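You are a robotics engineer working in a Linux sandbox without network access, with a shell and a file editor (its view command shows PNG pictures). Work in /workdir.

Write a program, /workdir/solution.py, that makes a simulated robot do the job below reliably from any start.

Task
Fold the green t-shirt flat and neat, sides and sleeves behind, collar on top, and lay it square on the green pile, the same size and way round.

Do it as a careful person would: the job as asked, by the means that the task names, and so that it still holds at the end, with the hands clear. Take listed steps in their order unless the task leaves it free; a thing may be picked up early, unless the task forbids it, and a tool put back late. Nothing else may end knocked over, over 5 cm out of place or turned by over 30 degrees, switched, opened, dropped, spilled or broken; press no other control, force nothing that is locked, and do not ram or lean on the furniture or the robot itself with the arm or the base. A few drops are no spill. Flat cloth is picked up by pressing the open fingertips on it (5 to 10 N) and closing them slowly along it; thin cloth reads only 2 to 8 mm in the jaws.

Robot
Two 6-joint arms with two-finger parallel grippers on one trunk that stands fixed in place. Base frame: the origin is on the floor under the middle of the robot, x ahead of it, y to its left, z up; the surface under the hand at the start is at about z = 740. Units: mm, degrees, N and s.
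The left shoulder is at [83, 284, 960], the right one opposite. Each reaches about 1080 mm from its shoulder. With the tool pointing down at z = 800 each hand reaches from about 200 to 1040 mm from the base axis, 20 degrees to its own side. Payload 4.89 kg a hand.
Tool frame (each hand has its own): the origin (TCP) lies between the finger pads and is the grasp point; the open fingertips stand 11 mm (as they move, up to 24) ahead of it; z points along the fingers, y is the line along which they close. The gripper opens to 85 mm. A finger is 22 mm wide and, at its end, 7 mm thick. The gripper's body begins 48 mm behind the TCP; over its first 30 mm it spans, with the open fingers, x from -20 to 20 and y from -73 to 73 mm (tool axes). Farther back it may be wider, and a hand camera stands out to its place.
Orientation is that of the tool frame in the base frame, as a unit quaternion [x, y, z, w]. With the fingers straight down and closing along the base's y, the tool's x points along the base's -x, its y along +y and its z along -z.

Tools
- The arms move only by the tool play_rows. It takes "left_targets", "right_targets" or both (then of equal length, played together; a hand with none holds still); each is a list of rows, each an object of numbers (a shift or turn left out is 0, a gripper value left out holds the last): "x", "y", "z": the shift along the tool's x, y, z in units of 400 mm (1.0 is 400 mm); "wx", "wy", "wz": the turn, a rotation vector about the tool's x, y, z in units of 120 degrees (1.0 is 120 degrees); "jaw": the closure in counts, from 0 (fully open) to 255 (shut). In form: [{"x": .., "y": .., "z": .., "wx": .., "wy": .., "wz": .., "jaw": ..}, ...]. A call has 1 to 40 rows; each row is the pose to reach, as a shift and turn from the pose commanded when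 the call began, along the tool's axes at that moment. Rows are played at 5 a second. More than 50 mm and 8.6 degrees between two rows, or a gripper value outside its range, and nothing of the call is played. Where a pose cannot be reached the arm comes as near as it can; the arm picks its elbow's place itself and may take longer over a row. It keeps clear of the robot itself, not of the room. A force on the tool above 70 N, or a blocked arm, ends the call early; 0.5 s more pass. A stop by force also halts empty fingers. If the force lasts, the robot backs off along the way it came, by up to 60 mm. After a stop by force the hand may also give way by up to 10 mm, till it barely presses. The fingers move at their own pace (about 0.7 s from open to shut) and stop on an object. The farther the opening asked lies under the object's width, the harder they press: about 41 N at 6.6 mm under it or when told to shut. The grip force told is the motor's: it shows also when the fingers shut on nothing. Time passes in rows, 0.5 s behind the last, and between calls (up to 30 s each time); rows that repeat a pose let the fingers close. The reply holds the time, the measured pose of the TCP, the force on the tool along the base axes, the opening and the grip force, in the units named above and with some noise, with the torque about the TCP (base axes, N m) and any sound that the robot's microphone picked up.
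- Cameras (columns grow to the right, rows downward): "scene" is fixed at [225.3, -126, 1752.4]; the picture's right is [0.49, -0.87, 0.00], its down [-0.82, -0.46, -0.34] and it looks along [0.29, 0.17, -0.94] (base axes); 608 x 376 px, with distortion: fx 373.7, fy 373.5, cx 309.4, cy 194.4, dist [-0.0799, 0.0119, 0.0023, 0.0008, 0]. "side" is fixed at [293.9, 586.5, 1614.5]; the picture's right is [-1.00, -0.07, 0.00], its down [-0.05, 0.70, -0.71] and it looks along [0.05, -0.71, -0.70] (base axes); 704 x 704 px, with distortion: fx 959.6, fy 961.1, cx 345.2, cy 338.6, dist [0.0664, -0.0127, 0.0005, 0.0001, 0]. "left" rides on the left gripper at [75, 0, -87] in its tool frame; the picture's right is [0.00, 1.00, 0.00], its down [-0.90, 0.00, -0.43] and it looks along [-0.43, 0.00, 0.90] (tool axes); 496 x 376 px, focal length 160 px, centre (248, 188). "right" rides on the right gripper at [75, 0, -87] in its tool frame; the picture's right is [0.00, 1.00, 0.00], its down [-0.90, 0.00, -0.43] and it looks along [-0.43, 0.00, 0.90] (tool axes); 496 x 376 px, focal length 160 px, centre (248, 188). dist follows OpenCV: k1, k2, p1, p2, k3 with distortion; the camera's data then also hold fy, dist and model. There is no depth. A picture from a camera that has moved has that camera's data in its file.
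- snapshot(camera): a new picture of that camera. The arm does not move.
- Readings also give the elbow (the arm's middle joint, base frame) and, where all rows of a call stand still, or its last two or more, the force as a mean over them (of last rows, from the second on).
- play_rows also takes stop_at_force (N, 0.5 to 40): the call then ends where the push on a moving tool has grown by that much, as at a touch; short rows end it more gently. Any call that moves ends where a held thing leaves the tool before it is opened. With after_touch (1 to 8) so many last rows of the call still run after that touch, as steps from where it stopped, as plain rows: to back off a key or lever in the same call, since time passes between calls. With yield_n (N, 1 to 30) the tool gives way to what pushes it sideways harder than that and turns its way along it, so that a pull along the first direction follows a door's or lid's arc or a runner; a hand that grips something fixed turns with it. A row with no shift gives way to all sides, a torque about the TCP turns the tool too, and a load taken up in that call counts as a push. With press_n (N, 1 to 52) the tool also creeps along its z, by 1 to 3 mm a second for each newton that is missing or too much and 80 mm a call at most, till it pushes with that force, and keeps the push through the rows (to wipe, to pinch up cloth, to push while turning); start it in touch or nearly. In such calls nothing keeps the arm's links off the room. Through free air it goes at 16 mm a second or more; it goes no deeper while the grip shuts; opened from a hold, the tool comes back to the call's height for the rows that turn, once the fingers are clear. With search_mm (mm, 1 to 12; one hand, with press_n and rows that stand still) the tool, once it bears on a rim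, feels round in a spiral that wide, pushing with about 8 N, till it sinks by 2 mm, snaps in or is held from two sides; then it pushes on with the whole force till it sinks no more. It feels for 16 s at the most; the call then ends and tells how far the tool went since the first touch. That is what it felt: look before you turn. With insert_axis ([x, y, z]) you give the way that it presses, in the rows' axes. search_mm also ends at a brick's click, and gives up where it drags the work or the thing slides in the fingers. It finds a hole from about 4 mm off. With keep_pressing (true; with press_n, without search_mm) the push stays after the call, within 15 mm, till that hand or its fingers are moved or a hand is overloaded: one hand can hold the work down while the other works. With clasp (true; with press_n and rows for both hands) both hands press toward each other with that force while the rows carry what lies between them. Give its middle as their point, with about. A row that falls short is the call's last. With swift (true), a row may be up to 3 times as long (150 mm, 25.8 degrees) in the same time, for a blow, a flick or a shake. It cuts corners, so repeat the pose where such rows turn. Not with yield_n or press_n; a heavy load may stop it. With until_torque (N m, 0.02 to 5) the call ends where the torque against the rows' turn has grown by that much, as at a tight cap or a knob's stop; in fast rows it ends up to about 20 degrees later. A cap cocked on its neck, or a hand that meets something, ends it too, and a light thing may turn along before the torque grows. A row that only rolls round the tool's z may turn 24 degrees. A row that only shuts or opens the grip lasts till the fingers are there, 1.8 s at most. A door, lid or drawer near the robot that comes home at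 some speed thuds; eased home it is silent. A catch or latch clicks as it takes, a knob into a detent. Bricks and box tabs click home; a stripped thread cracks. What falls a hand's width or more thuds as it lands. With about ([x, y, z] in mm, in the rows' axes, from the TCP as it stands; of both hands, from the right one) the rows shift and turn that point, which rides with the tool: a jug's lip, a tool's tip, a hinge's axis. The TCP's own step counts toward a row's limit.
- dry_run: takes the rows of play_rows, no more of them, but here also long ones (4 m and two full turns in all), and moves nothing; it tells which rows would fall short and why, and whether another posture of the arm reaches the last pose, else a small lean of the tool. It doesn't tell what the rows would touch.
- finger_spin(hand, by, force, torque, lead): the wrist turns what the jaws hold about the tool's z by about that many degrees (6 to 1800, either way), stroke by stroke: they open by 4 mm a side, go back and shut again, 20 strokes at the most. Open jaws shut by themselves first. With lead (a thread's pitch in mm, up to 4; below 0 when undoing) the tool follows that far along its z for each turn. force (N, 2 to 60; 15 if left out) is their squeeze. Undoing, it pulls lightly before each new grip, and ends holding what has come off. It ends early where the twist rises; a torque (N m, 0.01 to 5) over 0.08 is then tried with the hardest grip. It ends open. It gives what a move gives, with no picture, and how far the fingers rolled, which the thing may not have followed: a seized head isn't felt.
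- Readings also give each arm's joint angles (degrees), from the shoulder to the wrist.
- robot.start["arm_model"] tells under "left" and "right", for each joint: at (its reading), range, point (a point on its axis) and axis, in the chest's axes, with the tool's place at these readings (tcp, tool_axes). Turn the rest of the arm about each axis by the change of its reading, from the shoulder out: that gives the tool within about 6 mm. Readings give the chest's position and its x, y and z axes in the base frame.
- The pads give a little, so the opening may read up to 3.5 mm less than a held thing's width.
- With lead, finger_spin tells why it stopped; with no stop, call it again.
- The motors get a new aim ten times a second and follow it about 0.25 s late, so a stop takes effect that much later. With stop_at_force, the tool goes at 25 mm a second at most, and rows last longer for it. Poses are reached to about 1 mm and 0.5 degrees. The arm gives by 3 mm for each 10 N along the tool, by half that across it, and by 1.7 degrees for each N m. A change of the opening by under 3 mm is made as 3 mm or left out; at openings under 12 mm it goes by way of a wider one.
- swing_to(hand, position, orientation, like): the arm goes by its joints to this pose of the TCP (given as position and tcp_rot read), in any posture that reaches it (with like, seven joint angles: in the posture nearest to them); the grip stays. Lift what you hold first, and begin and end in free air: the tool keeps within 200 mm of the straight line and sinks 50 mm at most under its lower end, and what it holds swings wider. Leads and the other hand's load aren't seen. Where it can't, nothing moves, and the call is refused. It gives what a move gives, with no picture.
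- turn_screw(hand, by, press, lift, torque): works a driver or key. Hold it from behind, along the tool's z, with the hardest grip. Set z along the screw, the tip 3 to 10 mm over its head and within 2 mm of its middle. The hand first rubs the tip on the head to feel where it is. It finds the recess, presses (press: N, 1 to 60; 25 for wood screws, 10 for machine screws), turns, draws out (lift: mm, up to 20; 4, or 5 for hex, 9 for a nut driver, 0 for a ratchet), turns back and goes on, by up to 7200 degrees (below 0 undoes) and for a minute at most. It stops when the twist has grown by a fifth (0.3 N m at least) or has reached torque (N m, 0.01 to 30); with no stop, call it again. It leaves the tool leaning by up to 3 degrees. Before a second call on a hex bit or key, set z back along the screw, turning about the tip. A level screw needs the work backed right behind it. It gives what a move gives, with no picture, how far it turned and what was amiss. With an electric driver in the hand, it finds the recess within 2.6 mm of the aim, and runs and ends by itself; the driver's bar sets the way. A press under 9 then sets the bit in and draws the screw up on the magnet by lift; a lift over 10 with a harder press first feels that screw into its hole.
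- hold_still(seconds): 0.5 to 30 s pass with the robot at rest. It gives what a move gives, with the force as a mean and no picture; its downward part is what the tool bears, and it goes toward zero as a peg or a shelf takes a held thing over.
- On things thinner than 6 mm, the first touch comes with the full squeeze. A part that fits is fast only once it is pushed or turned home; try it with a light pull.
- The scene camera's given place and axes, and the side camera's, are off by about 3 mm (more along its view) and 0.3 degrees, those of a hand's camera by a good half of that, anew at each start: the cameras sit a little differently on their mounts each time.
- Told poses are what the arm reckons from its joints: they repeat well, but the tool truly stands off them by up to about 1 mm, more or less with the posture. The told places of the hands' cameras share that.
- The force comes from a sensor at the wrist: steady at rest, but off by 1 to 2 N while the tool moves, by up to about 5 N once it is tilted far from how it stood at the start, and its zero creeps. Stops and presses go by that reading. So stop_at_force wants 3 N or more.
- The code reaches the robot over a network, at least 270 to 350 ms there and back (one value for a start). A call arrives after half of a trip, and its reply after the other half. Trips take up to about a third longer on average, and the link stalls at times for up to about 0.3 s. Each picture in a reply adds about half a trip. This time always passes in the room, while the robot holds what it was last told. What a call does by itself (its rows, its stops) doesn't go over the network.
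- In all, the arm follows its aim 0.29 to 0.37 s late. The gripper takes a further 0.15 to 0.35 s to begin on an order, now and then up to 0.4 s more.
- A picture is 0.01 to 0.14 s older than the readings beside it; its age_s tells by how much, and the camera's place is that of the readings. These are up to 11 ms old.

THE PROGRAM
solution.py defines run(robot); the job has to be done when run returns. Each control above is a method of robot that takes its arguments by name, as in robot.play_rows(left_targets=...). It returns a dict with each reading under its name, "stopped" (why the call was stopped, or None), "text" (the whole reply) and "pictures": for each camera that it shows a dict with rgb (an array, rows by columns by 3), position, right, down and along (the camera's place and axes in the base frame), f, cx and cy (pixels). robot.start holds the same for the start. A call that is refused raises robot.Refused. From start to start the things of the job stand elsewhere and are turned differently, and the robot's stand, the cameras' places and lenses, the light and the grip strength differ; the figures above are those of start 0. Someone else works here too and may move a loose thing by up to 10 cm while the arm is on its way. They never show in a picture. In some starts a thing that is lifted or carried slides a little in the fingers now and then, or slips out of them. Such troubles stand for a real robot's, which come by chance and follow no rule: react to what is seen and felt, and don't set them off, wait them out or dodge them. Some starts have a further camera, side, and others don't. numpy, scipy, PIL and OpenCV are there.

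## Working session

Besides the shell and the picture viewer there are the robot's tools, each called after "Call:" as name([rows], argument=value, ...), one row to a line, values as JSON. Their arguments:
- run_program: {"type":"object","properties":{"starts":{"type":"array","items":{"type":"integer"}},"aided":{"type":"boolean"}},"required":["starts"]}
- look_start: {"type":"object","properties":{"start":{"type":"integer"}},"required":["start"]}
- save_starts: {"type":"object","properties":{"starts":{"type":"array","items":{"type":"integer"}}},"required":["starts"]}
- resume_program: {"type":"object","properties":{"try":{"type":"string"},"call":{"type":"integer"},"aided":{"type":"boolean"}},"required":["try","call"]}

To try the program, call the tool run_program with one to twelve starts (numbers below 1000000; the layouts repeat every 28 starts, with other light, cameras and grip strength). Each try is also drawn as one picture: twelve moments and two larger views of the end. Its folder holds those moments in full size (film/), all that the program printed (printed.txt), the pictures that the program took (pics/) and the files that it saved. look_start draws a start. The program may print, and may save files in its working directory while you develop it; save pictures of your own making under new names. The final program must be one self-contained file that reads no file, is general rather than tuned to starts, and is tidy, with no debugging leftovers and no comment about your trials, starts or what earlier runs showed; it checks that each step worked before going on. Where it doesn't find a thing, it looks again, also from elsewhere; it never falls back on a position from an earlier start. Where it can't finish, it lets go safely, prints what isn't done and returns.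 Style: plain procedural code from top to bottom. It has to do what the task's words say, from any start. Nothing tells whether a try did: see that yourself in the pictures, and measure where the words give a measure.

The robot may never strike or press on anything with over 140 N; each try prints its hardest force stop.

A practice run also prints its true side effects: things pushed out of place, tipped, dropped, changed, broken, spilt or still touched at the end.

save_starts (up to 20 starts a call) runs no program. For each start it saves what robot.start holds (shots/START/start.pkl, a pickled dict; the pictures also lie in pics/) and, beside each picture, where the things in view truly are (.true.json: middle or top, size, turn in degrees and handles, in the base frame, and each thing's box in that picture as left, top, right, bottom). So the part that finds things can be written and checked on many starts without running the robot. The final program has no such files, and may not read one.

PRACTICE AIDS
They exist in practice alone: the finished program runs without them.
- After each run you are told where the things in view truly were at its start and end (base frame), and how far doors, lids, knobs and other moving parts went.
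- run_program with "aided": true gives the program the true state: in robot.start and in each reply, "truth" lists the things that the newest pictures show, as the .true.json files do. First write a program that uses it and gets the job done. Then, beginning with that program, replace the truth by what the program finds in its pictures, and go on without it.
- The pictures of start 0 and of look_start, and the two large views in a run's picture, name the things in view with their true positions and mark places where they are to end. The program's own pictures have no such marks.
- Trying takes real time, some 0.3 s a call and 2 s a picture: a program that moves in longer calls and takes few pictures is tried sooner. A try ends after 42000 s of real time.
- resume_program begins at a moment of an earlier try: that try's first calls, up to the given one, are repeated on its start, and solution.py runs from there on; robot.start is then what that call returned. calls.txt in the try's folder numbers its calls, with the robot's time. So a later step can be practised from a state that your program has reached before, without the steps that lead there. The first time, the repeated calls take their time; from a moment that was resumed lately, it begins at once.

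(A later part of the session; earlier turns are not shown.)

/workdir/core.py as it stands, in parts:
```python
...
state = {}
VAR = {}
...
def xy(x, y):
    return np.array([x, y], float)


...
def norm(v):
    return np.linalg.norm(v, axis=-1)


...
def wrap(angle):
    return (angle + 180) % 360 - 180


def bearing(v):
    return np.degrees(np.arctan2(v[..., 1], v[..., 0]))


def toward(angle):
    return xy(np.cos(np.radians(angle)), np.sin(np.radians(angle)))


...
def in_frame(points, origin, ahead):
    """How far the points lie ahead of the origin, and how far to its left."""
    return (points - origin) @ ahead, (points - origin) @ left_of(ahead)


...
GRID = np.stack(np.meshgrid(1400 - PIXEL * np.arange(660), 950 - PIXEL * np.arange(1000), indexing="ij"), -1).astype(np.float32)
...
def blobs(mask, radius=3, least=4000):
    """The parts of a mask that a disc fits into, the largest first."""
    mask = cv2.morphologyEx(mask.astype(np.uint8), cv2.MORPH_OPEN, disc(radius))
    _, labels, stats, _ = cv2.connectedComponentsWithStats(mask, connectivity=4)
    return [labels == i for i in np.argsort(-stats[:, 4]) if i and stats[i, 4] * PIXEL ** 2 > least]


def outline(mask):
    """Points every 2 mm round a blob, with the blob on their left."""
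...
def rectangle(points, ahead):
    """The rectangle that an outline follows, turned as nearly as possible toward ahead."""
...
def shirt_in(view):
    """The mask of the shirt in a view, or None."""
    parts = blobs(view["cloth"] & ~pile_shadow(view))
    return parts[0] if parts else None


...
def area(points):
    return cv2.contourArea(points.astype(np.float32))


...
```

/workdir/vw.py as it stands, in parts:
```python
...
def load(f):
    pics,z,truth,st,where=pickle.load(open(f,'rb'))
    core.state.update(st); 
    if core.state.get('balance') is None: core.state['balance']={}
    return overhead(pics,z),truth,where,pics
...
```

View /workdir/pics/a.png

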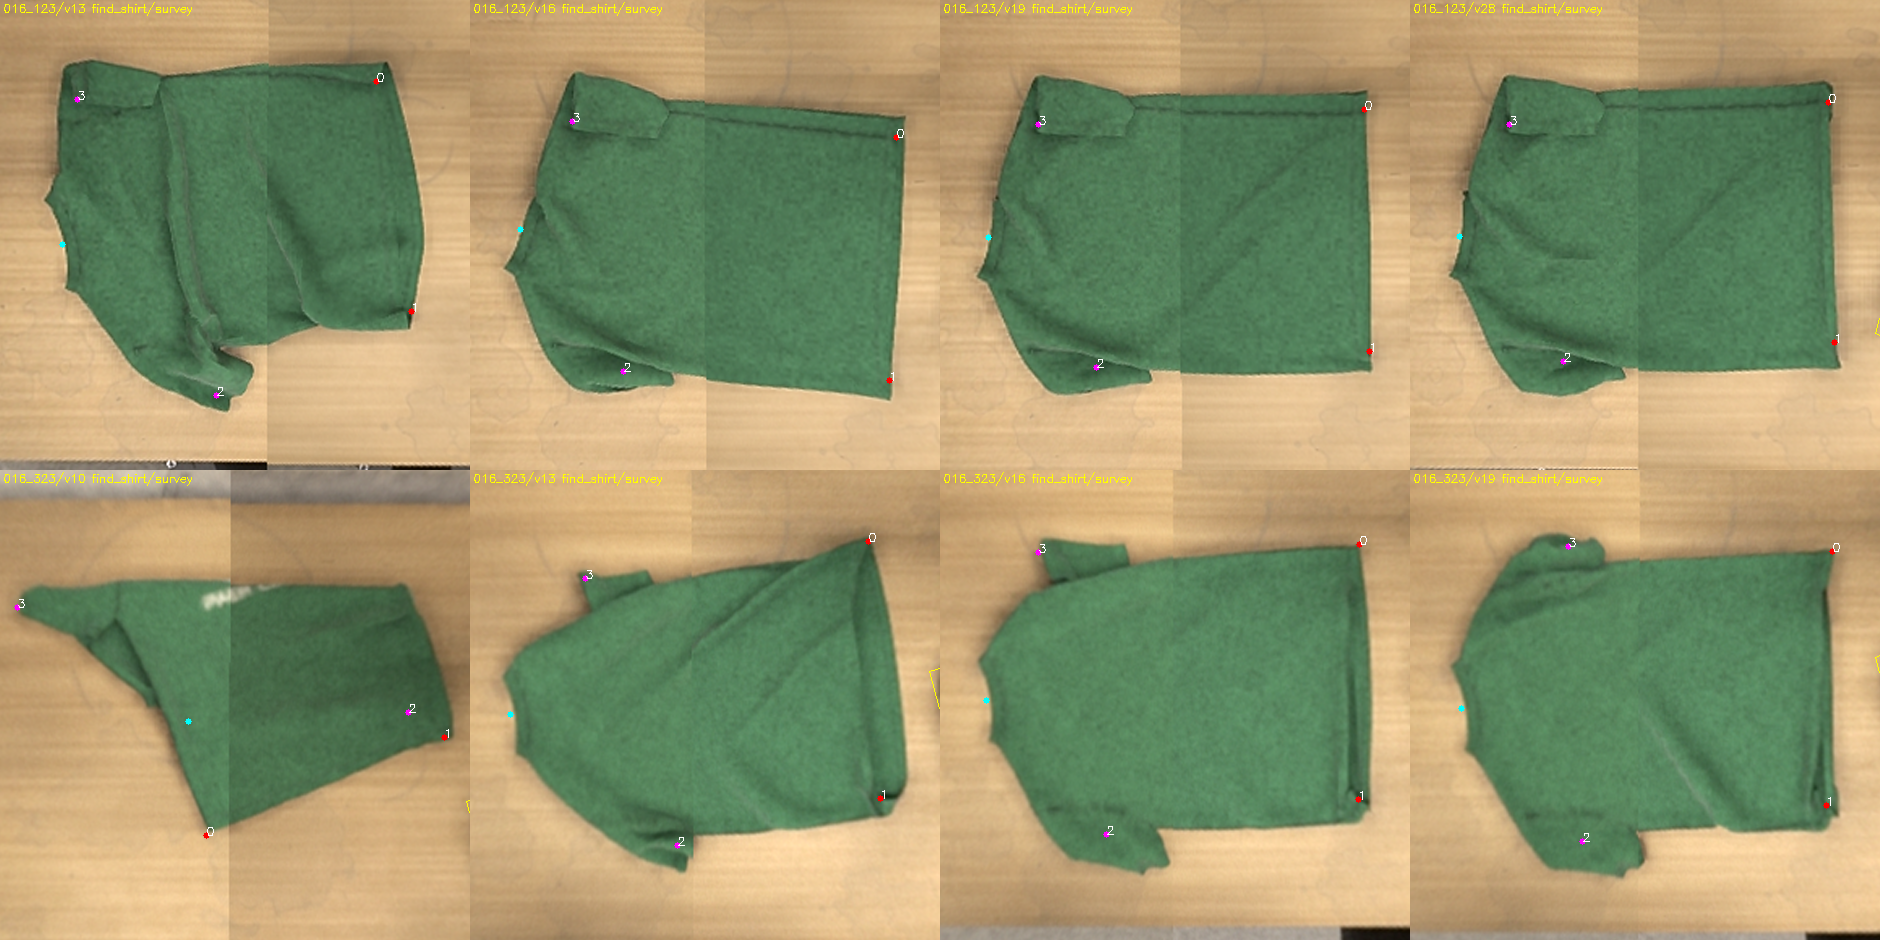

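```bash
cd /workdir; python - <<'E'
import pickle,glob,re
for d in ['015_start109','016_start151']:
    log=open(f'runs/{d}/log.txt').read(); v=re.findall(r'view (v\d+) after call \d+ inspect',log)[0]
    t=pickle.load(open(f'runs/{d}/{v}.pkl','rb'))[2]
    for x in t: print(x)
E
cat e5.py | head -60
```

```text
{'name': 'green t-shirt', 'centre': [751.0, -379.0, 796.0], 'corners': [[867.0, -474.0, 794.0], [825.0, -246.0, 776.0], [631.0, -295.0, 802.0], [655.0, -486.0, 795.0]], 'top_z': 819.0, 'own_corners': [[830.0, -306.0, 785.0], [855.0, -447.0, 799.0], [788.0, -385.0, 803.0], [816.0, -363.0, 799.0]], 'lies_open': 0.3, 'neck': [883.0, -384.0, 781.0]}
{'name': 'folded green t-shirt', 'centre': [759.0, -379.0, 771.0], 'size': [215.0, 244.0, 21.0], 'yaw': -84.0, 'tilt': 0, 'foot_top_z': [761.0, 781.0]}
{'name': 'folded green t-shirt', 'centre': [761.0, -383.0, 750.0], 'size': [215.0, 244.0, 21.0], 'yaw': -86.0, 'tilt': 0, 'foot_top_z': [738.0, 762.0]}
{'name': 'green t-shirt', 'centre': [650.0, -228.0, 796.0], 'corners': [[774.0, -146.0, 802.0], [560.0, -122.0, 796.0], [523.0, -277.0, 796.0], [742.0, -340.0, 790.0]], 'top_z': 820.0, 'own_corners': [[766.0, -202.0, 785.0], [724.0, -313.0, 785.0], [684.0, -313.0, 807.0], [712.0, -254.0, 808.0]], 'lies_open': 0.26, 'neck': [766.0, -239.0, 781.0]}
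{'name': 'folded green t-shirt', 'centre': [648.0, -232.0, 771.0], 'size': [215.0, 244.0, 21.0], 'yaw': -105.0, 'tilt': 0, 'foot_top_z': [761.0, 781.0]}
{'name': 'folded green t-shirt', 'centre': [643.0, -241.0, 750.0], 'size': [215.0, 244.0, 21.0], 'yaw': -108.0, 'tilt': 0, 'foot_top_z': [738.0, 762.0]}
# stereo heights of each inspected state in the true pile frame
import json,glob,pickle,sys,re,numpy as np
from vw import *
from hm import heights
run=sys.argv[1]; out=[]
for k in sys.argv[2:]:
  log=open(f'runs/{run}_start{k}/log.txt').read()
  for v,call in re.findall(r'view (v\d+) after call (\d+) inspect',log):
    view,truth,where,pics=load(f'runs/{run}_start{k}/{v}.pkl')
    fs=sorted(glob.glob(f'runs/{run}_start{k}/pics/*_right.png')); js=[json.load(open(f[:-3]+'json')) for f in fs]
    same=[i for i,(f,j) in enumerate(zip(fs,js)) if np.allclose(j['position'],pics[0]['position'],atol=.01)]
    i=same[0]; pics=[dict(js[n],rgb=cv2.imread(fs[n])[:230,:,::-1].copy()) for n in (i-1,i)]
    start=re.search(r"^(\[\{'name': 'folded.*)$",log,re.M)
    if start: start=eval(start.group(1))[0]; c=np.array(start['centre'][:2]); ang=start['yaw']+90
    else: c=state['pile']['centre']; ang=bearing(state['pile']['ahead'])
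    t=[x for x in truth or [] if x['name']=='green t-shirt']
    H,C,im,P=heights(pics,c,160,760,840,3.0)
    col=cv2.applyColorMap(np.clip((H-781)*5,0,255).astype(np.uint8),cv2.COLORMAP_JET)
    M=cv2.getRotationMatrix2D((80,80),-ang,1.5); M[:,2]+=40
    a=cv2.warpAffine(np.clip(im*1.4,0,255).astype(np.uint8)[...,::-1],M,(240,240),flags=cv2.INTER_CUBIC); b=cv2.warpAffine(col,M,(240,240))
    m=norm(P-c)<95
    cv2.putText(a,f'{k} top %d'%(t[0]['top_z']-781 if t else 0),(3,12),0,.45,(0,255,255),1); cv2.putText(b,'med %d p97 %d'%(np.median(H[m])-781,np.percentile(H[m],97)-781),(3,12),0,.45,(255,255,255),1)
    out.append(np.vstack([a,b]))
while len(out)%8: out.append(out[0]*0)
cv2.imwrite('pics/e5.png',np.vstack([np.hstack(out[i:i+8]) for i in range(0,len(out),8)]))
```

View /workdir/runs/016_start151/film.png

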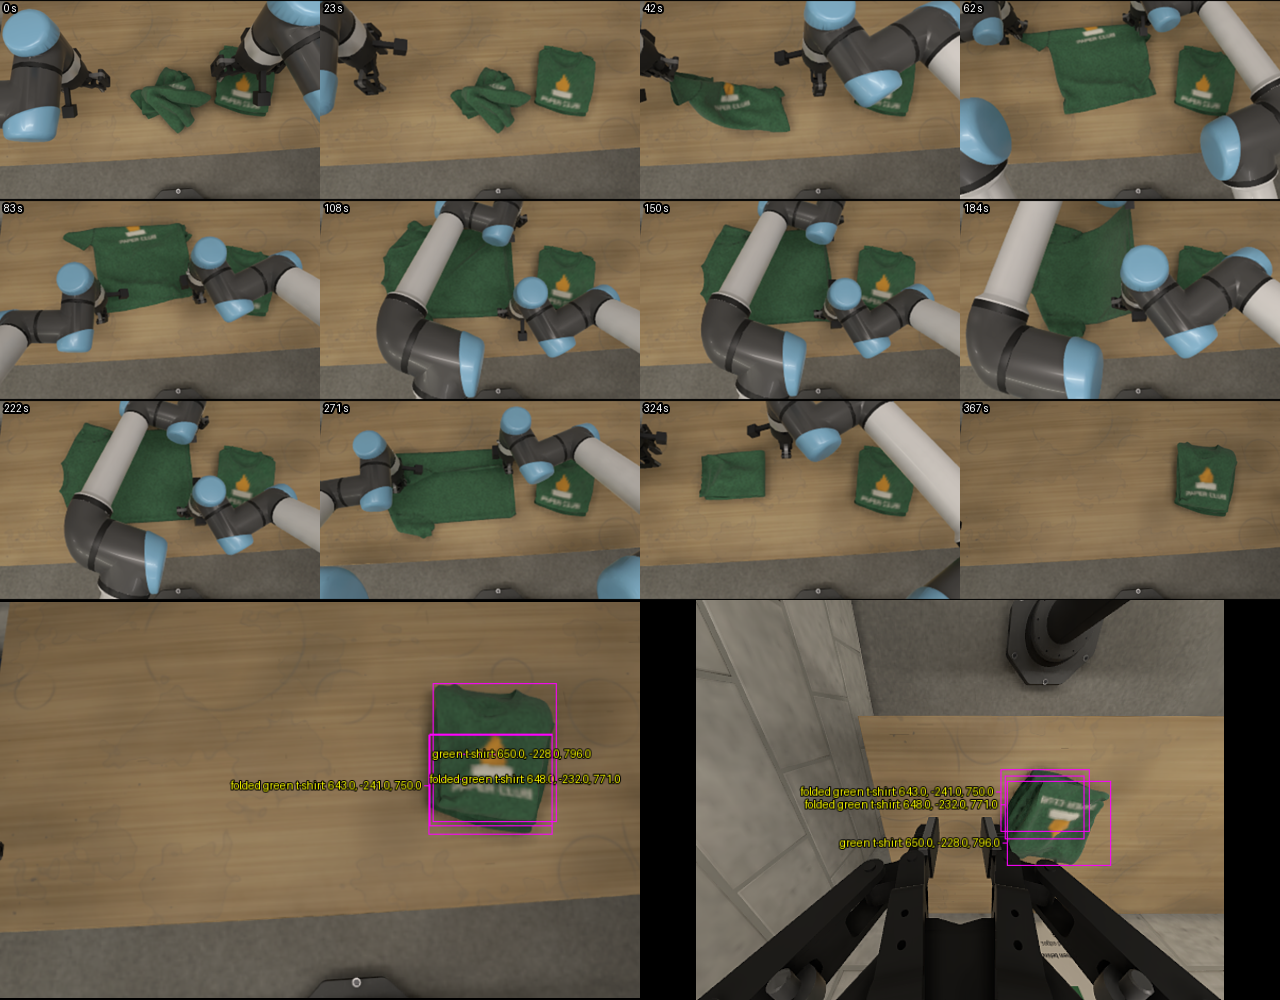

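```bash
cd /workdir; cat > e24.py <<'E'
# shape of the finished shirt
import glob,pickle,sys,re,numpy as np
from vw import *
R=[]
for f in sorted(sum([glob.glob(f'runs/{r}_start*/log.txt') for r in sys.argv[1:]],[])):
  d=f[:-8]; log=open(f).read()
  start=eval(re.search(r"^(\[\{'name': 'folded.*)$",log,re.M).group(1))[0]; c=np.array(start['centre'][:2]); pa=toward(start['yaw']+90)
  for n,v in enumerate(re.findall(r'view (v\d+) after call \d+ inspect',log)):
    view,truth,_,_=load(f'{d}/{v}.pkl'); t=[x for x in truth if x['name']=='green t-shirt'][0]
    pts=outline(min(blobs(view['cloth'],3,25000),key=lambda p:norm(GRID[p].mean(0)-c)))
    r=rectangle(pts,pa); u,v=in_frame(pts,r['centre'],r['ahead'])
    out=[u.max()-r['length']/2,v.max()-r['width']/2,-u.min()-r['length']/2,-v.min()-r['width']/2]
    cu,cv=in_frame(np.array(t['corners'])[:,:2],c,pa); o=np.argsort(cu)
    (_,(a,b),_)=cv2.minAreaRect(pts.astype(np.float32))
    row=[r['length'],r['width'],wrap(bearing(r['ahead'])-bearing(pa)),*out,area(pts)/(a*b),np.ptp(cv[o[:2]]),np.ptp(cv[o[2:]]),np.ptp(cv),t['top_z']-781,t['centre'][2]-781,t['lies_open']]
    print('%-15s'%f'{d[5:]}.{n+1}','rect %3.0f x %3.0f turn %4.1f out F%3.0f L%3.0f B%3.0f R%3.0f fill %.2f | true W fold %3.0f collar %3.0f all %3.0f top %2.0f mid %2.0f open %.2f'%tuple(row)); R.append(row)
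np.set_printoptions(precision=1,suppress=True,linewidth=200); print(np.mean(R,0)); print(np.std(R,0))
E
python e24.py 015 016
```

```text
015_start102.1  rect 230 x 208 turn  4.6 out F  9 L  7 B  3 R  8 fill 0.87 | true W fold 169 collar 208 all 208 top 38 mid 14 open 0.25
015_start107.1  rect 233 x 202 turn  2.7 out F  9 L 10 B  6 R 10 fill 0.85 | true W fold 155 collar 196 all 196 top 45 mid 16 open 0.26
015_start107.2  rect 241 x 193 turn -1.7 out F 11 L  6 B  2 R 10 fill 0.87 | true W fold 152 collar 187 all 189 top 42 mid 15 open 0.25
015_start109.1  rect 239 x 221 turn  0.7 out F 11 L  6 B  6 R  9 fill 0.85 | true W fold 192 collar 231 all 231 top 38 mid 15 open 0.30
015_start109.2  rect 243 x 203 turn -0.0 out F  8 L  5 B  9 R  4 fill 0.88 | true W fold 176 collar 192 all 196 top 40 mid 16 open 0.27
015_start110.1  rect 243 x 220 turn -4.8 out F  8 L  6 B  9 R 12 fill 0.83 | true W fold 181 collar 240 all 240 top 38 mid 15 open 0.29
015_start110.2  rect 233 x 202 turn -0.0 out F 11 L  7 B  4 R 10 fill 0.85 | true W fold 174 collar 186 all 186 top 45 mid 15 open 0.26
015_start111.1  rect 236 x 207 turn  2.9 out F  7 L  3 B  3 R  4 fill 0.88 | true W fold 177 collar 171 all 193 top 42 mid 16 open 0.24
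015_start111.2  rect 234 x 207 turn -0.5 out F 10 L  7 B  4 R  8 fill 0.88 | true W fold 173 collar 208 all 208 top 37 mid 14 open 0.27
015_start85.1   rect 242 x 202 turn -1.0 out F  7 L  6 B  3 R  7 fill 0.88 | true W fold 180 collar 198 all 198 top 39 mid 15 open 0.27
015_start85.2   rect 236 x 218 turn  2.6 out F 10 L  6 B  2 R 12 fill 0.86 | true W fold 183 collar 205 all 219 top 34 mid 14 open 0.28
015_start87.1   rect 244 x 213 turn  0.7 out F  9 L  3 B  6 R  5 fill 0.89 | true W fold 193 collar 168 all 193 top 42 mid 15 open 0.28
015_start87.2   rect 235 x 211 turn  1.3 out F  9 L  8 B  9 R  9 fill 0.84 | true W fold 186 collar 178 all 201 top 40 mid 16 open 0.28
015_start88.1   rect 247 x 198 turn -2.1 out F  6 L  6 B  4 R  4 fill 0.90 | true W fold 183 collar 191 all 193 top 39 mid 16 open 0.27Traceback (most recent call last):
  File "/workdir/e24.py", line 7, in <module>
    start=eval(re.search(r"^(\[\{'name': 'folded.*)$",log,re.M).group(1))[0]; c=np.array(start['centre'][:2]); pa=toward(start['yaw']+90)
               ^^^^^^^^^^^^^^^^^^^^^^^^^^^^^^^^^^^^^^^^^^^^^^^^^^^^^^
AttributeError: 'NoneType' object has no attribute 'group'
```

View /workdir/pics/e4_0.png

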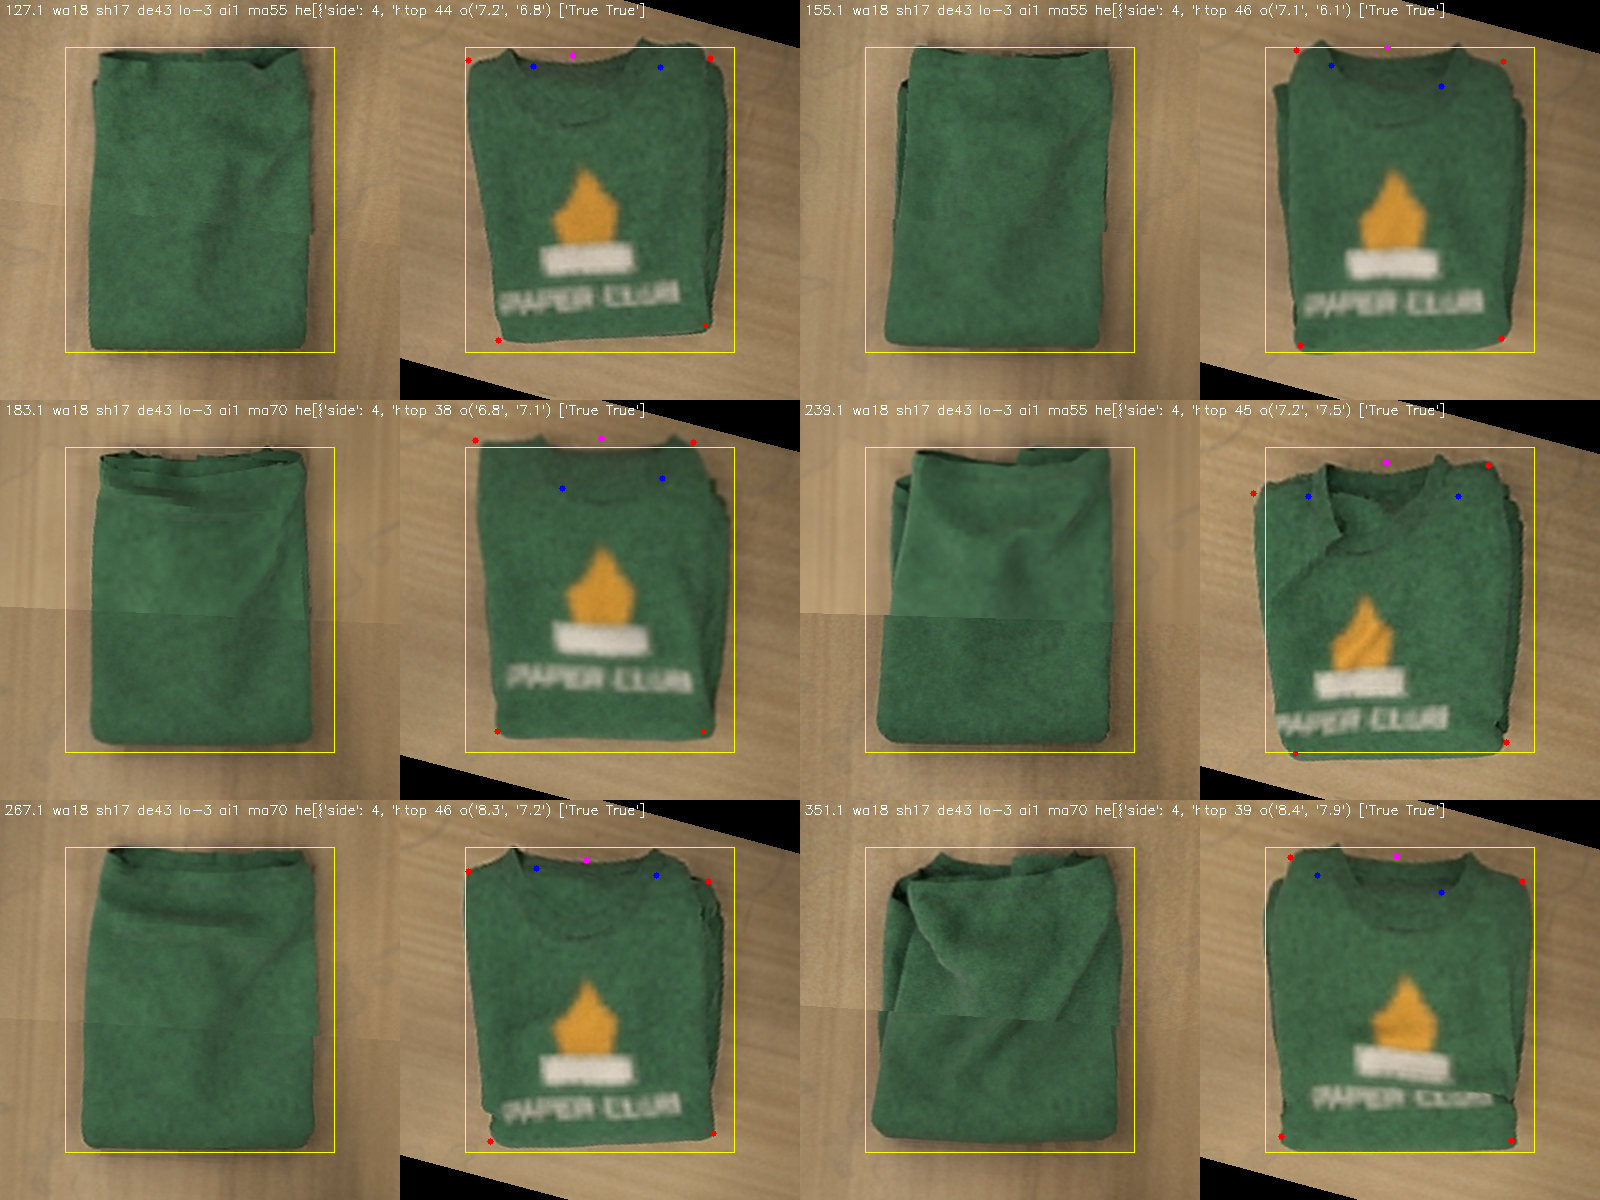

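```bash
cd /workdir; ls runs/016_start151/pics | tail -4; cat > e25.py <<'E'
# true footprint of the finished shirt from lies_open, calibrated on the packet
import glob,pickle,sys,re,numpy as np
from vw import *
R=[];N=[]
T=lambda truth:[x for x in truth if x['name']=='green t-shirt'][0]
for f in sorted(sum([glob.glob(f'runs/{r}_start*/log.txt') for r in sys.argv[1:]],[])):
  d=f[:-8]; log=open(f).read()
  for n,part in enumerate(log.split('\nCYCLE ')[1:] or [log]):
    var=eval(part.split('\n')[0][2:]) if 'CYCLE' in log else eval(re.search(r'^VAR (.*)',log,re.M).group(1)); part=part.split('take_back')[0]
    W=[(f'{d}/{v}.pkl',w) for v,w in re.findall(r'view (v\d+) after call \d+ (\S+)',part)]
    pk=[f for f,w in W if w.startswith('fold_hem')]; ins=[f for f,w in W if w.startswith('inspect')]
    if not(pk and ins): continue
    view,truth,_,_=load(pk[-1]); pts=outline(shirt_in(view)); r=rectangle(pts,xy(0,1)); o0=T(truth)['lies_open']; A0=area(pts)
    view,truth,_,_=load(ins[0]); t=T(truth); pa=state['pile']['ahead']; c=state['pile']['centre']
    p2=outline(min(blobs(view['cloth'],3,25000),key=lambda p:norm(GRID[p].mean(0)-c))); r2=rectangle(p2,pa); u,v=in_frame(p2,c,pa)
    cu,cv=in_frame(np.array(t['corners'])[:,:2],c,pa); o=np.argsort(cu); hv=in_frame(np.array(t['own_corners'])[:2,:2],c,pa)[1]
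    row=[var.get('waist',0),var.get('shoulder',0),var.get('depth',0),r['width'],r['length'],A0/1000,o0,t['lies_open'],area(p2)/1000,r2['width'],np.ptp(v),np.ptp(cv[o[:2]]),np.ptp(cv[o[2:]]),abs(hv[0]-hv[1])]
    print('%-15s'%f'{d[5:]}.{n+1}','wa %2d sh %2d de %2d | pk W %3.0f L %3.0f A %4.1f open %.2f | fin open %.2f A %4.1f W %3.0f ptp %3.0f | fold %3.0f collar %3.0f hemgap %3.0f'%tuple(row),flush=True); R.append(row); N.append(d)
pickle.dump((N,R),open(f'/tmp/e25_{sys.argv[1]}.pkl','wb'))
E
python e25.py 012 013 014 > /tmp/a.txt & python e25.py 015 016 > /tmp/b.txt; wait; cat /tmp/a.txt /tmp/b.txt
```

```text
172_right.json
172_right.png
174_right.json
174_right.png
012_start36.1   wa 24 sh  9 de  0 | pk W 213 L 234 A 47.6 open 0.27 | fin open 0.30 A 53.3 W 238 ptp 253 | fold 199 collar 219 hemgap 145
012_start39.1   wa 18 sh 11 de  0 | pk W 198 L 230 A 45.7 open 0.26 | fin open 0.27 A 50.4 W 209 ptp 224 | fold 186 collar 154 hemgap 119
012_start41.1   wa 14 sh 12 de  0 | pk W 192 L 231 A 43.5 open 0.25 | fin open 0.28 A 49.0 W 222 ptp 237 | fold 184 collar 206 hemgap 169
012_start42.1   wa 24 sh  9 de  0 | pk W 193 L 242 A 44.3 open 0.25 | fin open 0.25 A 46.4 W 200 ptp 216 | fold 168 collar 182 hemgap  61
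012_start43.1   wa 18 sh 11 de  0 | pk W 183 L 238 A 42.7 open 0.24 | fin open 0.25 A 44.5 W 197 ptp 216 | fold 174 collar 194 hemgap 109
012_start44.1   wa 14 sh 12 de  0 | pk W 200 L 225 A 44.3 open 0.25 | fin open 0.29 A 50.2 W 226 ptp 241 | fold 195 collar 205 hemgap 154
012_start47.1   wa 18 sh 11 de  0 | pk W 201 L 233 A 45.5 open 0.25 | fin open 0.29 A 51.4 W 227 ptp 250 | fold 182 collar 226 hemgap 181
012_start48.1   wa 14 sh 12 de  0 | pk W 194 L 234 A 44.4 open 0.25 | fin open 0.27 A 48.1 W 206 ptp 227 | fold 172 collar 206 hemgap 149
012_start51.1   wa 24 sh  9 de  0 | pk W 203 L 227 A 44.5 open 0.25 | fin open 0.31 A 53.2 W 241 ptp 252 | fold 193 collar 236 hemgap 186
012_start59.1   wa 18 sh 11 de  0 | pk W 198 L 236 A 46.4 open 0.27 | fin open 0.28 A 50.8 W 225 ptp 253 | fold 187 collar 226 hemgap 183
013_start37.1   wa 20 sh 20 de 27 | pk W 177 L 244 A 42.8 open 0.24 | fin open 0.26 A 46.5 W 209 ptp 233 | fold 174 collar 211 hemgap 152
013_start38.1   wa 27 sh 21 de 19 | pk W 188 L 232 A 42.8 open 0.25 | fin open 0.31 A 53.9 W 241 ptp 250 | fold 176 collar 252 hemgap  92
013_start40.1   wa 25 sh 27 de 27 | pk W 177 L 235 A 40.6 open 0.23 | fin open 0.25 A 43.9 W 205 ptp 219 | fold 154 collar 212 hemgap  95
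013_start46.1   wa 20 sh 20 de 19 | pk W 183 L 238 A 43.0 open 0.25 | fin open 0.27 A 49.7 W 224 ptp 245 | fold 171 collar 242 hemgap 128
013_start49.1   wa 27 sh 21 de 27 | pk W 173 L 246 A 40.8 open 0.23 | fin open 0.25 A 46.6 W 207 ptp 230 | fold 170 collar 202 hemgap 108
013_start52.1   wa 20 sh 20 de 27 | pk W 178 L 234 A 40.9 open 0.23 | fin open 0.25 A 45.6 W 198 ptp 206 | fold 166 collar 188 hemgap 107
013_start53.1   wa 27 sh 21 de 19 | pk W 175 L 226 A 39.0 open 0.23 | fin open 0.26 A 46.8 W 209 ptp 218 | fold 158 collar 213 hemgap 128
013_start54.1   wa 25 sh 27 de 27 | pk W 170 L 228 A 38.8 open 0.22 | fin open 0.24 A 44.1 W 198 ptp 209 | fold 162 collar 166 hemgap 100
013_start55.1   wa 20 sh 20 de 19 | pk W 180 L 239 A 43.5 open 0.24 | fin open 0.30 A 53.1 W 231 ptp 269 | fold 156 collar 232 hemgap 214
013_start58.1   wa 27 sh 21 de 27 | pk W 174 L 221 A 38.2 open 0.22 | fin open 0.25 A 46.5 W 205 ptp 213 | fold 157 collar 189 hemgap  86
014_start56.1   wa 17 sh 16 de 33 | pk W 189 L 235 A 43.1 open 0.25 | fin open 0.29 A 49.3 W 213 ptp 224 | fold 174 collar 195 hemgap 109
014_start56.2   wa 17 sh 16 de 41 | pk W 187 L 238 A 44.0 open 0.24 | fin open 0.26 A 45.4 W 200 ptp 205 | fold 175 collar 189 hemgap  98
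014_start57.1   wa 17 sh 16 de 41 | pk W 193 L 234 A 44.3 open 0.25 | fin open 0.28 A 48.3 W 214 ptp 224 | fold 177 collar 199 hemgap 108
014_start61.1   wa 17 sh 16 de 49 | pk W 192 L 228 A 43.1 open 0.25 | fin open 0.26 A 46.1 W 201 ptp 222 | fold 170 collar 197 hemgap 108
014_start63.1   wa 21 sh 19 de 33 | pk W 188 L 231 A 42.4 open 0.24 | fin open 0.28 A 48.9 W 209 ptp 230 | fold 167 collar 219 hemgap 131
014_start64.1   wa 21 sh 19 de 41 | pk W 175 L 235 A 40.4 open 0.23 | fin open 0.25 A 44.8 W 197 ptp 208 | fold 166 collar 186 hemgap  92
014_start67.1   wa 21 sh 19 de 49 | pk W 176 L 226 A 38.9 open 0.23 | fin open 0.26 A 45.6 W 197 ptp 218 | fold 159 collar 190 hemgap  72
014_start68.1   wa 17 sh 16 de 33 | pk W 199 L 234 A 45.0 open 0.26 | fin open 0.28 A 49.9 W 208 ptp 220 | fold 169 collar 205 hemgap 114
014_start69.1   wa 17 sh 16 de 41 | pk W 185 L 232 A 42.2 open 0.24 | fin open 0.27 A 46.5 W 200 ptp 210 | fold 175 collar 190 hemgap  99
014_start69.2   wa 17 sh 16 de 49 | pk W 174 L 229 A 40.0 open 0.22 | fin open 0.25 A 45.0 W 197 ptp 213 | fold 155 collar 166 hemgap 101
014_start70.1   wa 17 sh 16 de 49 | pk W 176 L 234 A 40.6 open 0.23 | fin open 0.27 A 46.5 W 206 ptp 221 | fold 172 collar 176 hemgap 117
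014_start72.1   wa 21 sh 19 de 33 | pk W 190 L 233 A 43.0 open 0.24 | fin open 0.30 A 52.9 W 234 ptp 261 | fold 174 collar 198 hemgap 177
014_start72.2   wa 21 sh 19 de 41 | pk W 179 L 236 A 41.0 open 0.24 | fin open 0.28 A 50.9 W 215 ptp 225 | fold 173 collar 204 hemgap 161
014_start76.1   wa 21 sh 19 de 41 | pk W 190 L 232 A 43.0 open 0.25 | fin open 0.26 A 45.4 W 201 ptp 216 | fold 170 collar 184 hemgap  91
014_start79.1   wa 21 sh 19 de 49 | pk W 181 L 235 A 41.2 open 0.23 | fin open 0.25 A 46.6 W 200 ptp 209 | fold 153 collar 151 hemgap 105
014_start79.2   wa 21 sh 19 de 33 | pk W 193 L 231 A 43.8 open 0.25 | fin open 0.27 A 49.2 W 207 ptp 214 | fold 169 collar 192 hemgap  98
015_start102.1  wa 18 sh 17 de 43 | pk W 188 L 232 A 42.7 open 0.25 | fin open 0.25 A 46.2 W 208 ptp 223 | fold 169 collar 208 hemgap 111
015_start107.1  wa 18 sh 17 de 43 | pk W 184 L 229 A 41.3 open 0.24 | fin open 0.26 A 45.6 W 202 ptp 221 | fold 155 collar 196 hemgap 118
015_start107.2  wa 18 sh 17 de 43 | pk W 182 L 229 A 41.6 open 0.24 | fin open 0.25 A 45.4 W 193 ptp 209 | fold 152 collar 187 hemgap 110
015_start109.1  wa 18 sh 17 de 43 | pk W 200 L 236 A 46.1 open 0.26 | fin open 0.30 A 51.0 W 221 ptp 236 | fold 192 collar 231 hemgap 143
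015_start109.2  wa 18 sh 17 de 43 | pk W 190 L 229 A 42.3 open 0.24 | fin open 0.27 A 48.0 W 203 ptp 213 | fold 176 collar 192 hemgap 101
015_start110.1  wa 18 sh 17 de 43 | pk W 195 L 233 A 44.5 open 0.26 | fin open 0.29 A 51.2 W 220 ptp 242 | fold 181 collar 240 hemgap 151
015_start110.2  wa 18 sh 17 de 43 | pk W 177 L 240 A 41.5 open 0.23 | fin open 0.26 A 45.6 W 202 ptp 219 | fold 174 collar 186 hemgap 107
015_start111.1  wa 18 sh 17 de 43 | pk W 180 L 234 A 41.9 open 0.23 | fin open 0.24 A 46.6 W 207 ptp 215 | fold 177 collar 171 hemgap 119
015_start111.2  wa 18 sh 17 de 43 | pk W 180 L 232 A 41.8 open 0.24 | fin open 0.27 A 48.3 W 207 ptp 222 | fold 173 collar 208 hemgap 130
015_start85.1   wa 18 sh 17 de 43 | pk W 182 L 227 A 41.6 open 0.24 | fin open 0.27 A 47.7 W 202 ptp 215 | fold 180 collar 198 hemgap 127
015_start85.2   wa 18 sh 17 de 43 | pk W 172 L 233 A 40.8 open 0.24 | fin open 0.28 A 49.7 W 218 ptp 235 | fold 183 collar 205 hemgap 164
015_start87.1   wa 18 sh 17 de 43 | pk W 193 L 238 A 44.3 open 0.25 | fin open 0.28 A 50.1 W 213 ptp 221 | fold 193 collar 168 hemgap 128
015_start87.2   wa 18 sh 17 de 43 | pk W 190 L 230 A 42.5 open 0.24 | fin open 0.28 A 48.2 W 211 ptp 228 | fold 186 collar 178 hemgap 108
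015_start88.1   wa 18 sh 17 de 43 | pk W 190 L 226 A 42.7 open 0.25 | fin open 0.27 A 48.1 W 198 ptp 209 | fold 183 collar 191 hemgap  57
015_start90.1   wa 18 sh 17 de 43 | pk W 191 L 232 A 43.4 open 0.25 | fin open 0.28 A 48.6 W 225 ptp 235 | fold 172 collar 210 hemgap 157
015_start90.2   wa 18 sh 17 de 43 | pk W 181 L 230 A 39.5 open 0.23 | fin open 0.28 A 49.1 W 228 ptp 244 | fold 162 collar 207 hemgap 160
015_start93.1   wa 18 sh 17 de 43 | pk W 174 L 238 A 40.9 open 0.23 | fin open 0.25 A 45.3 W 195 ptp 215 | fold 163 collar 203 hemgap 121
015_start93.2   wa 18 sh 17 de 43 | pk W 179 L 239 A 42.9 open 0.23 | fin open 0.26 A 45.2 W 196 ptp 212 | fold 153 collar 185 hemgap 101
015_start97.1   wa 18 sh 17 de 43 | pk W 183 L 229 A 41.2 open 0.23 | fin open 0.27 A 45.9 W 206 ptp 218 | fold 160 collar 184 hemgap 103
015_start97.2   wa 18 sh 17 de 43 | pk W 172 L 228 A 39.3 open 0.23 | fin open 0.25 A 44.4 W 192 ptp 197 | fold 157 collar 171 hemgap  82
016_start127.1  wa 18 sh 17 de 43 | pk W 176 L 239 A 41.6 open 0.23 | fin open 0.25 A 45.0 W 200 ptp 212 | fold 165 collar 193 hemgap 101
016_start151.1  wa 18 sh 17 de 43 | pk W 176 L 240 A 41.7 open 0.24 | fin open 0.26 A 46.2 W 204 ptp 222 | fold 159 collar 195 hemgap 118
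016_start155.1  wa 18 sh 17 de 43 | pk W 170 L 234 A 39.8 open 0.22 | fin open 0.25 A 45.2 W 196 ptp 203 | fold 161 collar 165 hemgap  88
016_start179.1  wa 18 sh 17 de 43 | pk W 180 L 230 A 41.0 open 0.23 | fin open 0.27 A 47.1 W 209 ptp 221 | fold 164 collar 222 hemgap 121
016_start183.1  wa 18 sh 17 de 43 | pk W 175 L 232 A 40.1 open 0.22 | fin open 0.25 A 44.1 W 194 ptp 202 | fold 165 collar 175 hemgap  80
016_start239.1  wa 18 sh 17 de 43 | pk W 181 L 231 A 41.6 open 0.24 | fin open 0.25 A 48.1 W 213 ptp 219 | fold 169 collar 188 hemgap 120
016_start267.1  wa 18 sh 17 de 43 | pk W 185 L 238 A 43.3 open 0.24 | fin open 0.25 A 46.0 W 203 ptp 212 | fold 180 collar 192 hemgap  96
016_start351.1  wa 18 sh 17 de 43 | pk W 191 L 227 A 42.3 open 0.24 | fin open 0.27 A 47.2 W 205 ptp 217 | fold 185 collar 186 hemgap 100
```

```bash
cd /workdir; ls; wc -l core.py dev.py; cat build.sh; cat variants.py
```

```text
__pycache__
build.sh
c1.py
c2.py
c3.py
c4.py
calib.py
core.py
core_007.py
core_008.py
core_010.py
core_011.py
core_012.py
core_013.py
core_014.py
core_015.py
core_016.py
crop.py
dev.py
e1.py
e10.py
e11.py
e12.py
e13.py
e14.py
e15.py
e16.py
e17.py
e18.py
e19.pkl
e19.py
e2.py
e20.py
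e21.py
e22.py
e23.py
e24.py
e25.py
e3.py
e4.py
e5.py
e6.py
e7.py
e8.py
e9.py
ed.py
edit12.py
edit15.py
fin.py
folds.pkl
geo.py
h1.py
hm.py
lay.py
lays.pkl
lg.py
lib.py
mk.py
mock.py
mont.py
ms.sh
outl.pkl
p1.py
p16.py
p17.py
pics
runs
rv.py
shots
solution.py
spread.pkl
start0
summ.py
t1.py
t10.py
t2.py
t3.py
t4.py
t5.py
t6.py
t7.py
t8.py
t9.py
tables.json
variants.py
vw.py
 1173 core.py
   66 dev.py
 1239 total
cat /workdir/core.py /workdir/dev.py > /workdir/solution.py
L = [127, 155, 183, 211, 239, 267, 295, 323, 351, 123, 151, 179]
i = L.index(k) if k in L else k
T = [dict(side=4, high=10, pause=2), dict(side=4, high=10, pause=1), dict(side=4, high=50, pause=2), dict(side=4, high=50, pause=1)]
VAR.update(steps=8, once=True, waist=18, shoulder=17, depth=43, low=-3, aim=1, margin=[55, 70][i % 3 == 2], hemtest=(T + T)[i % 4:][:4])
```

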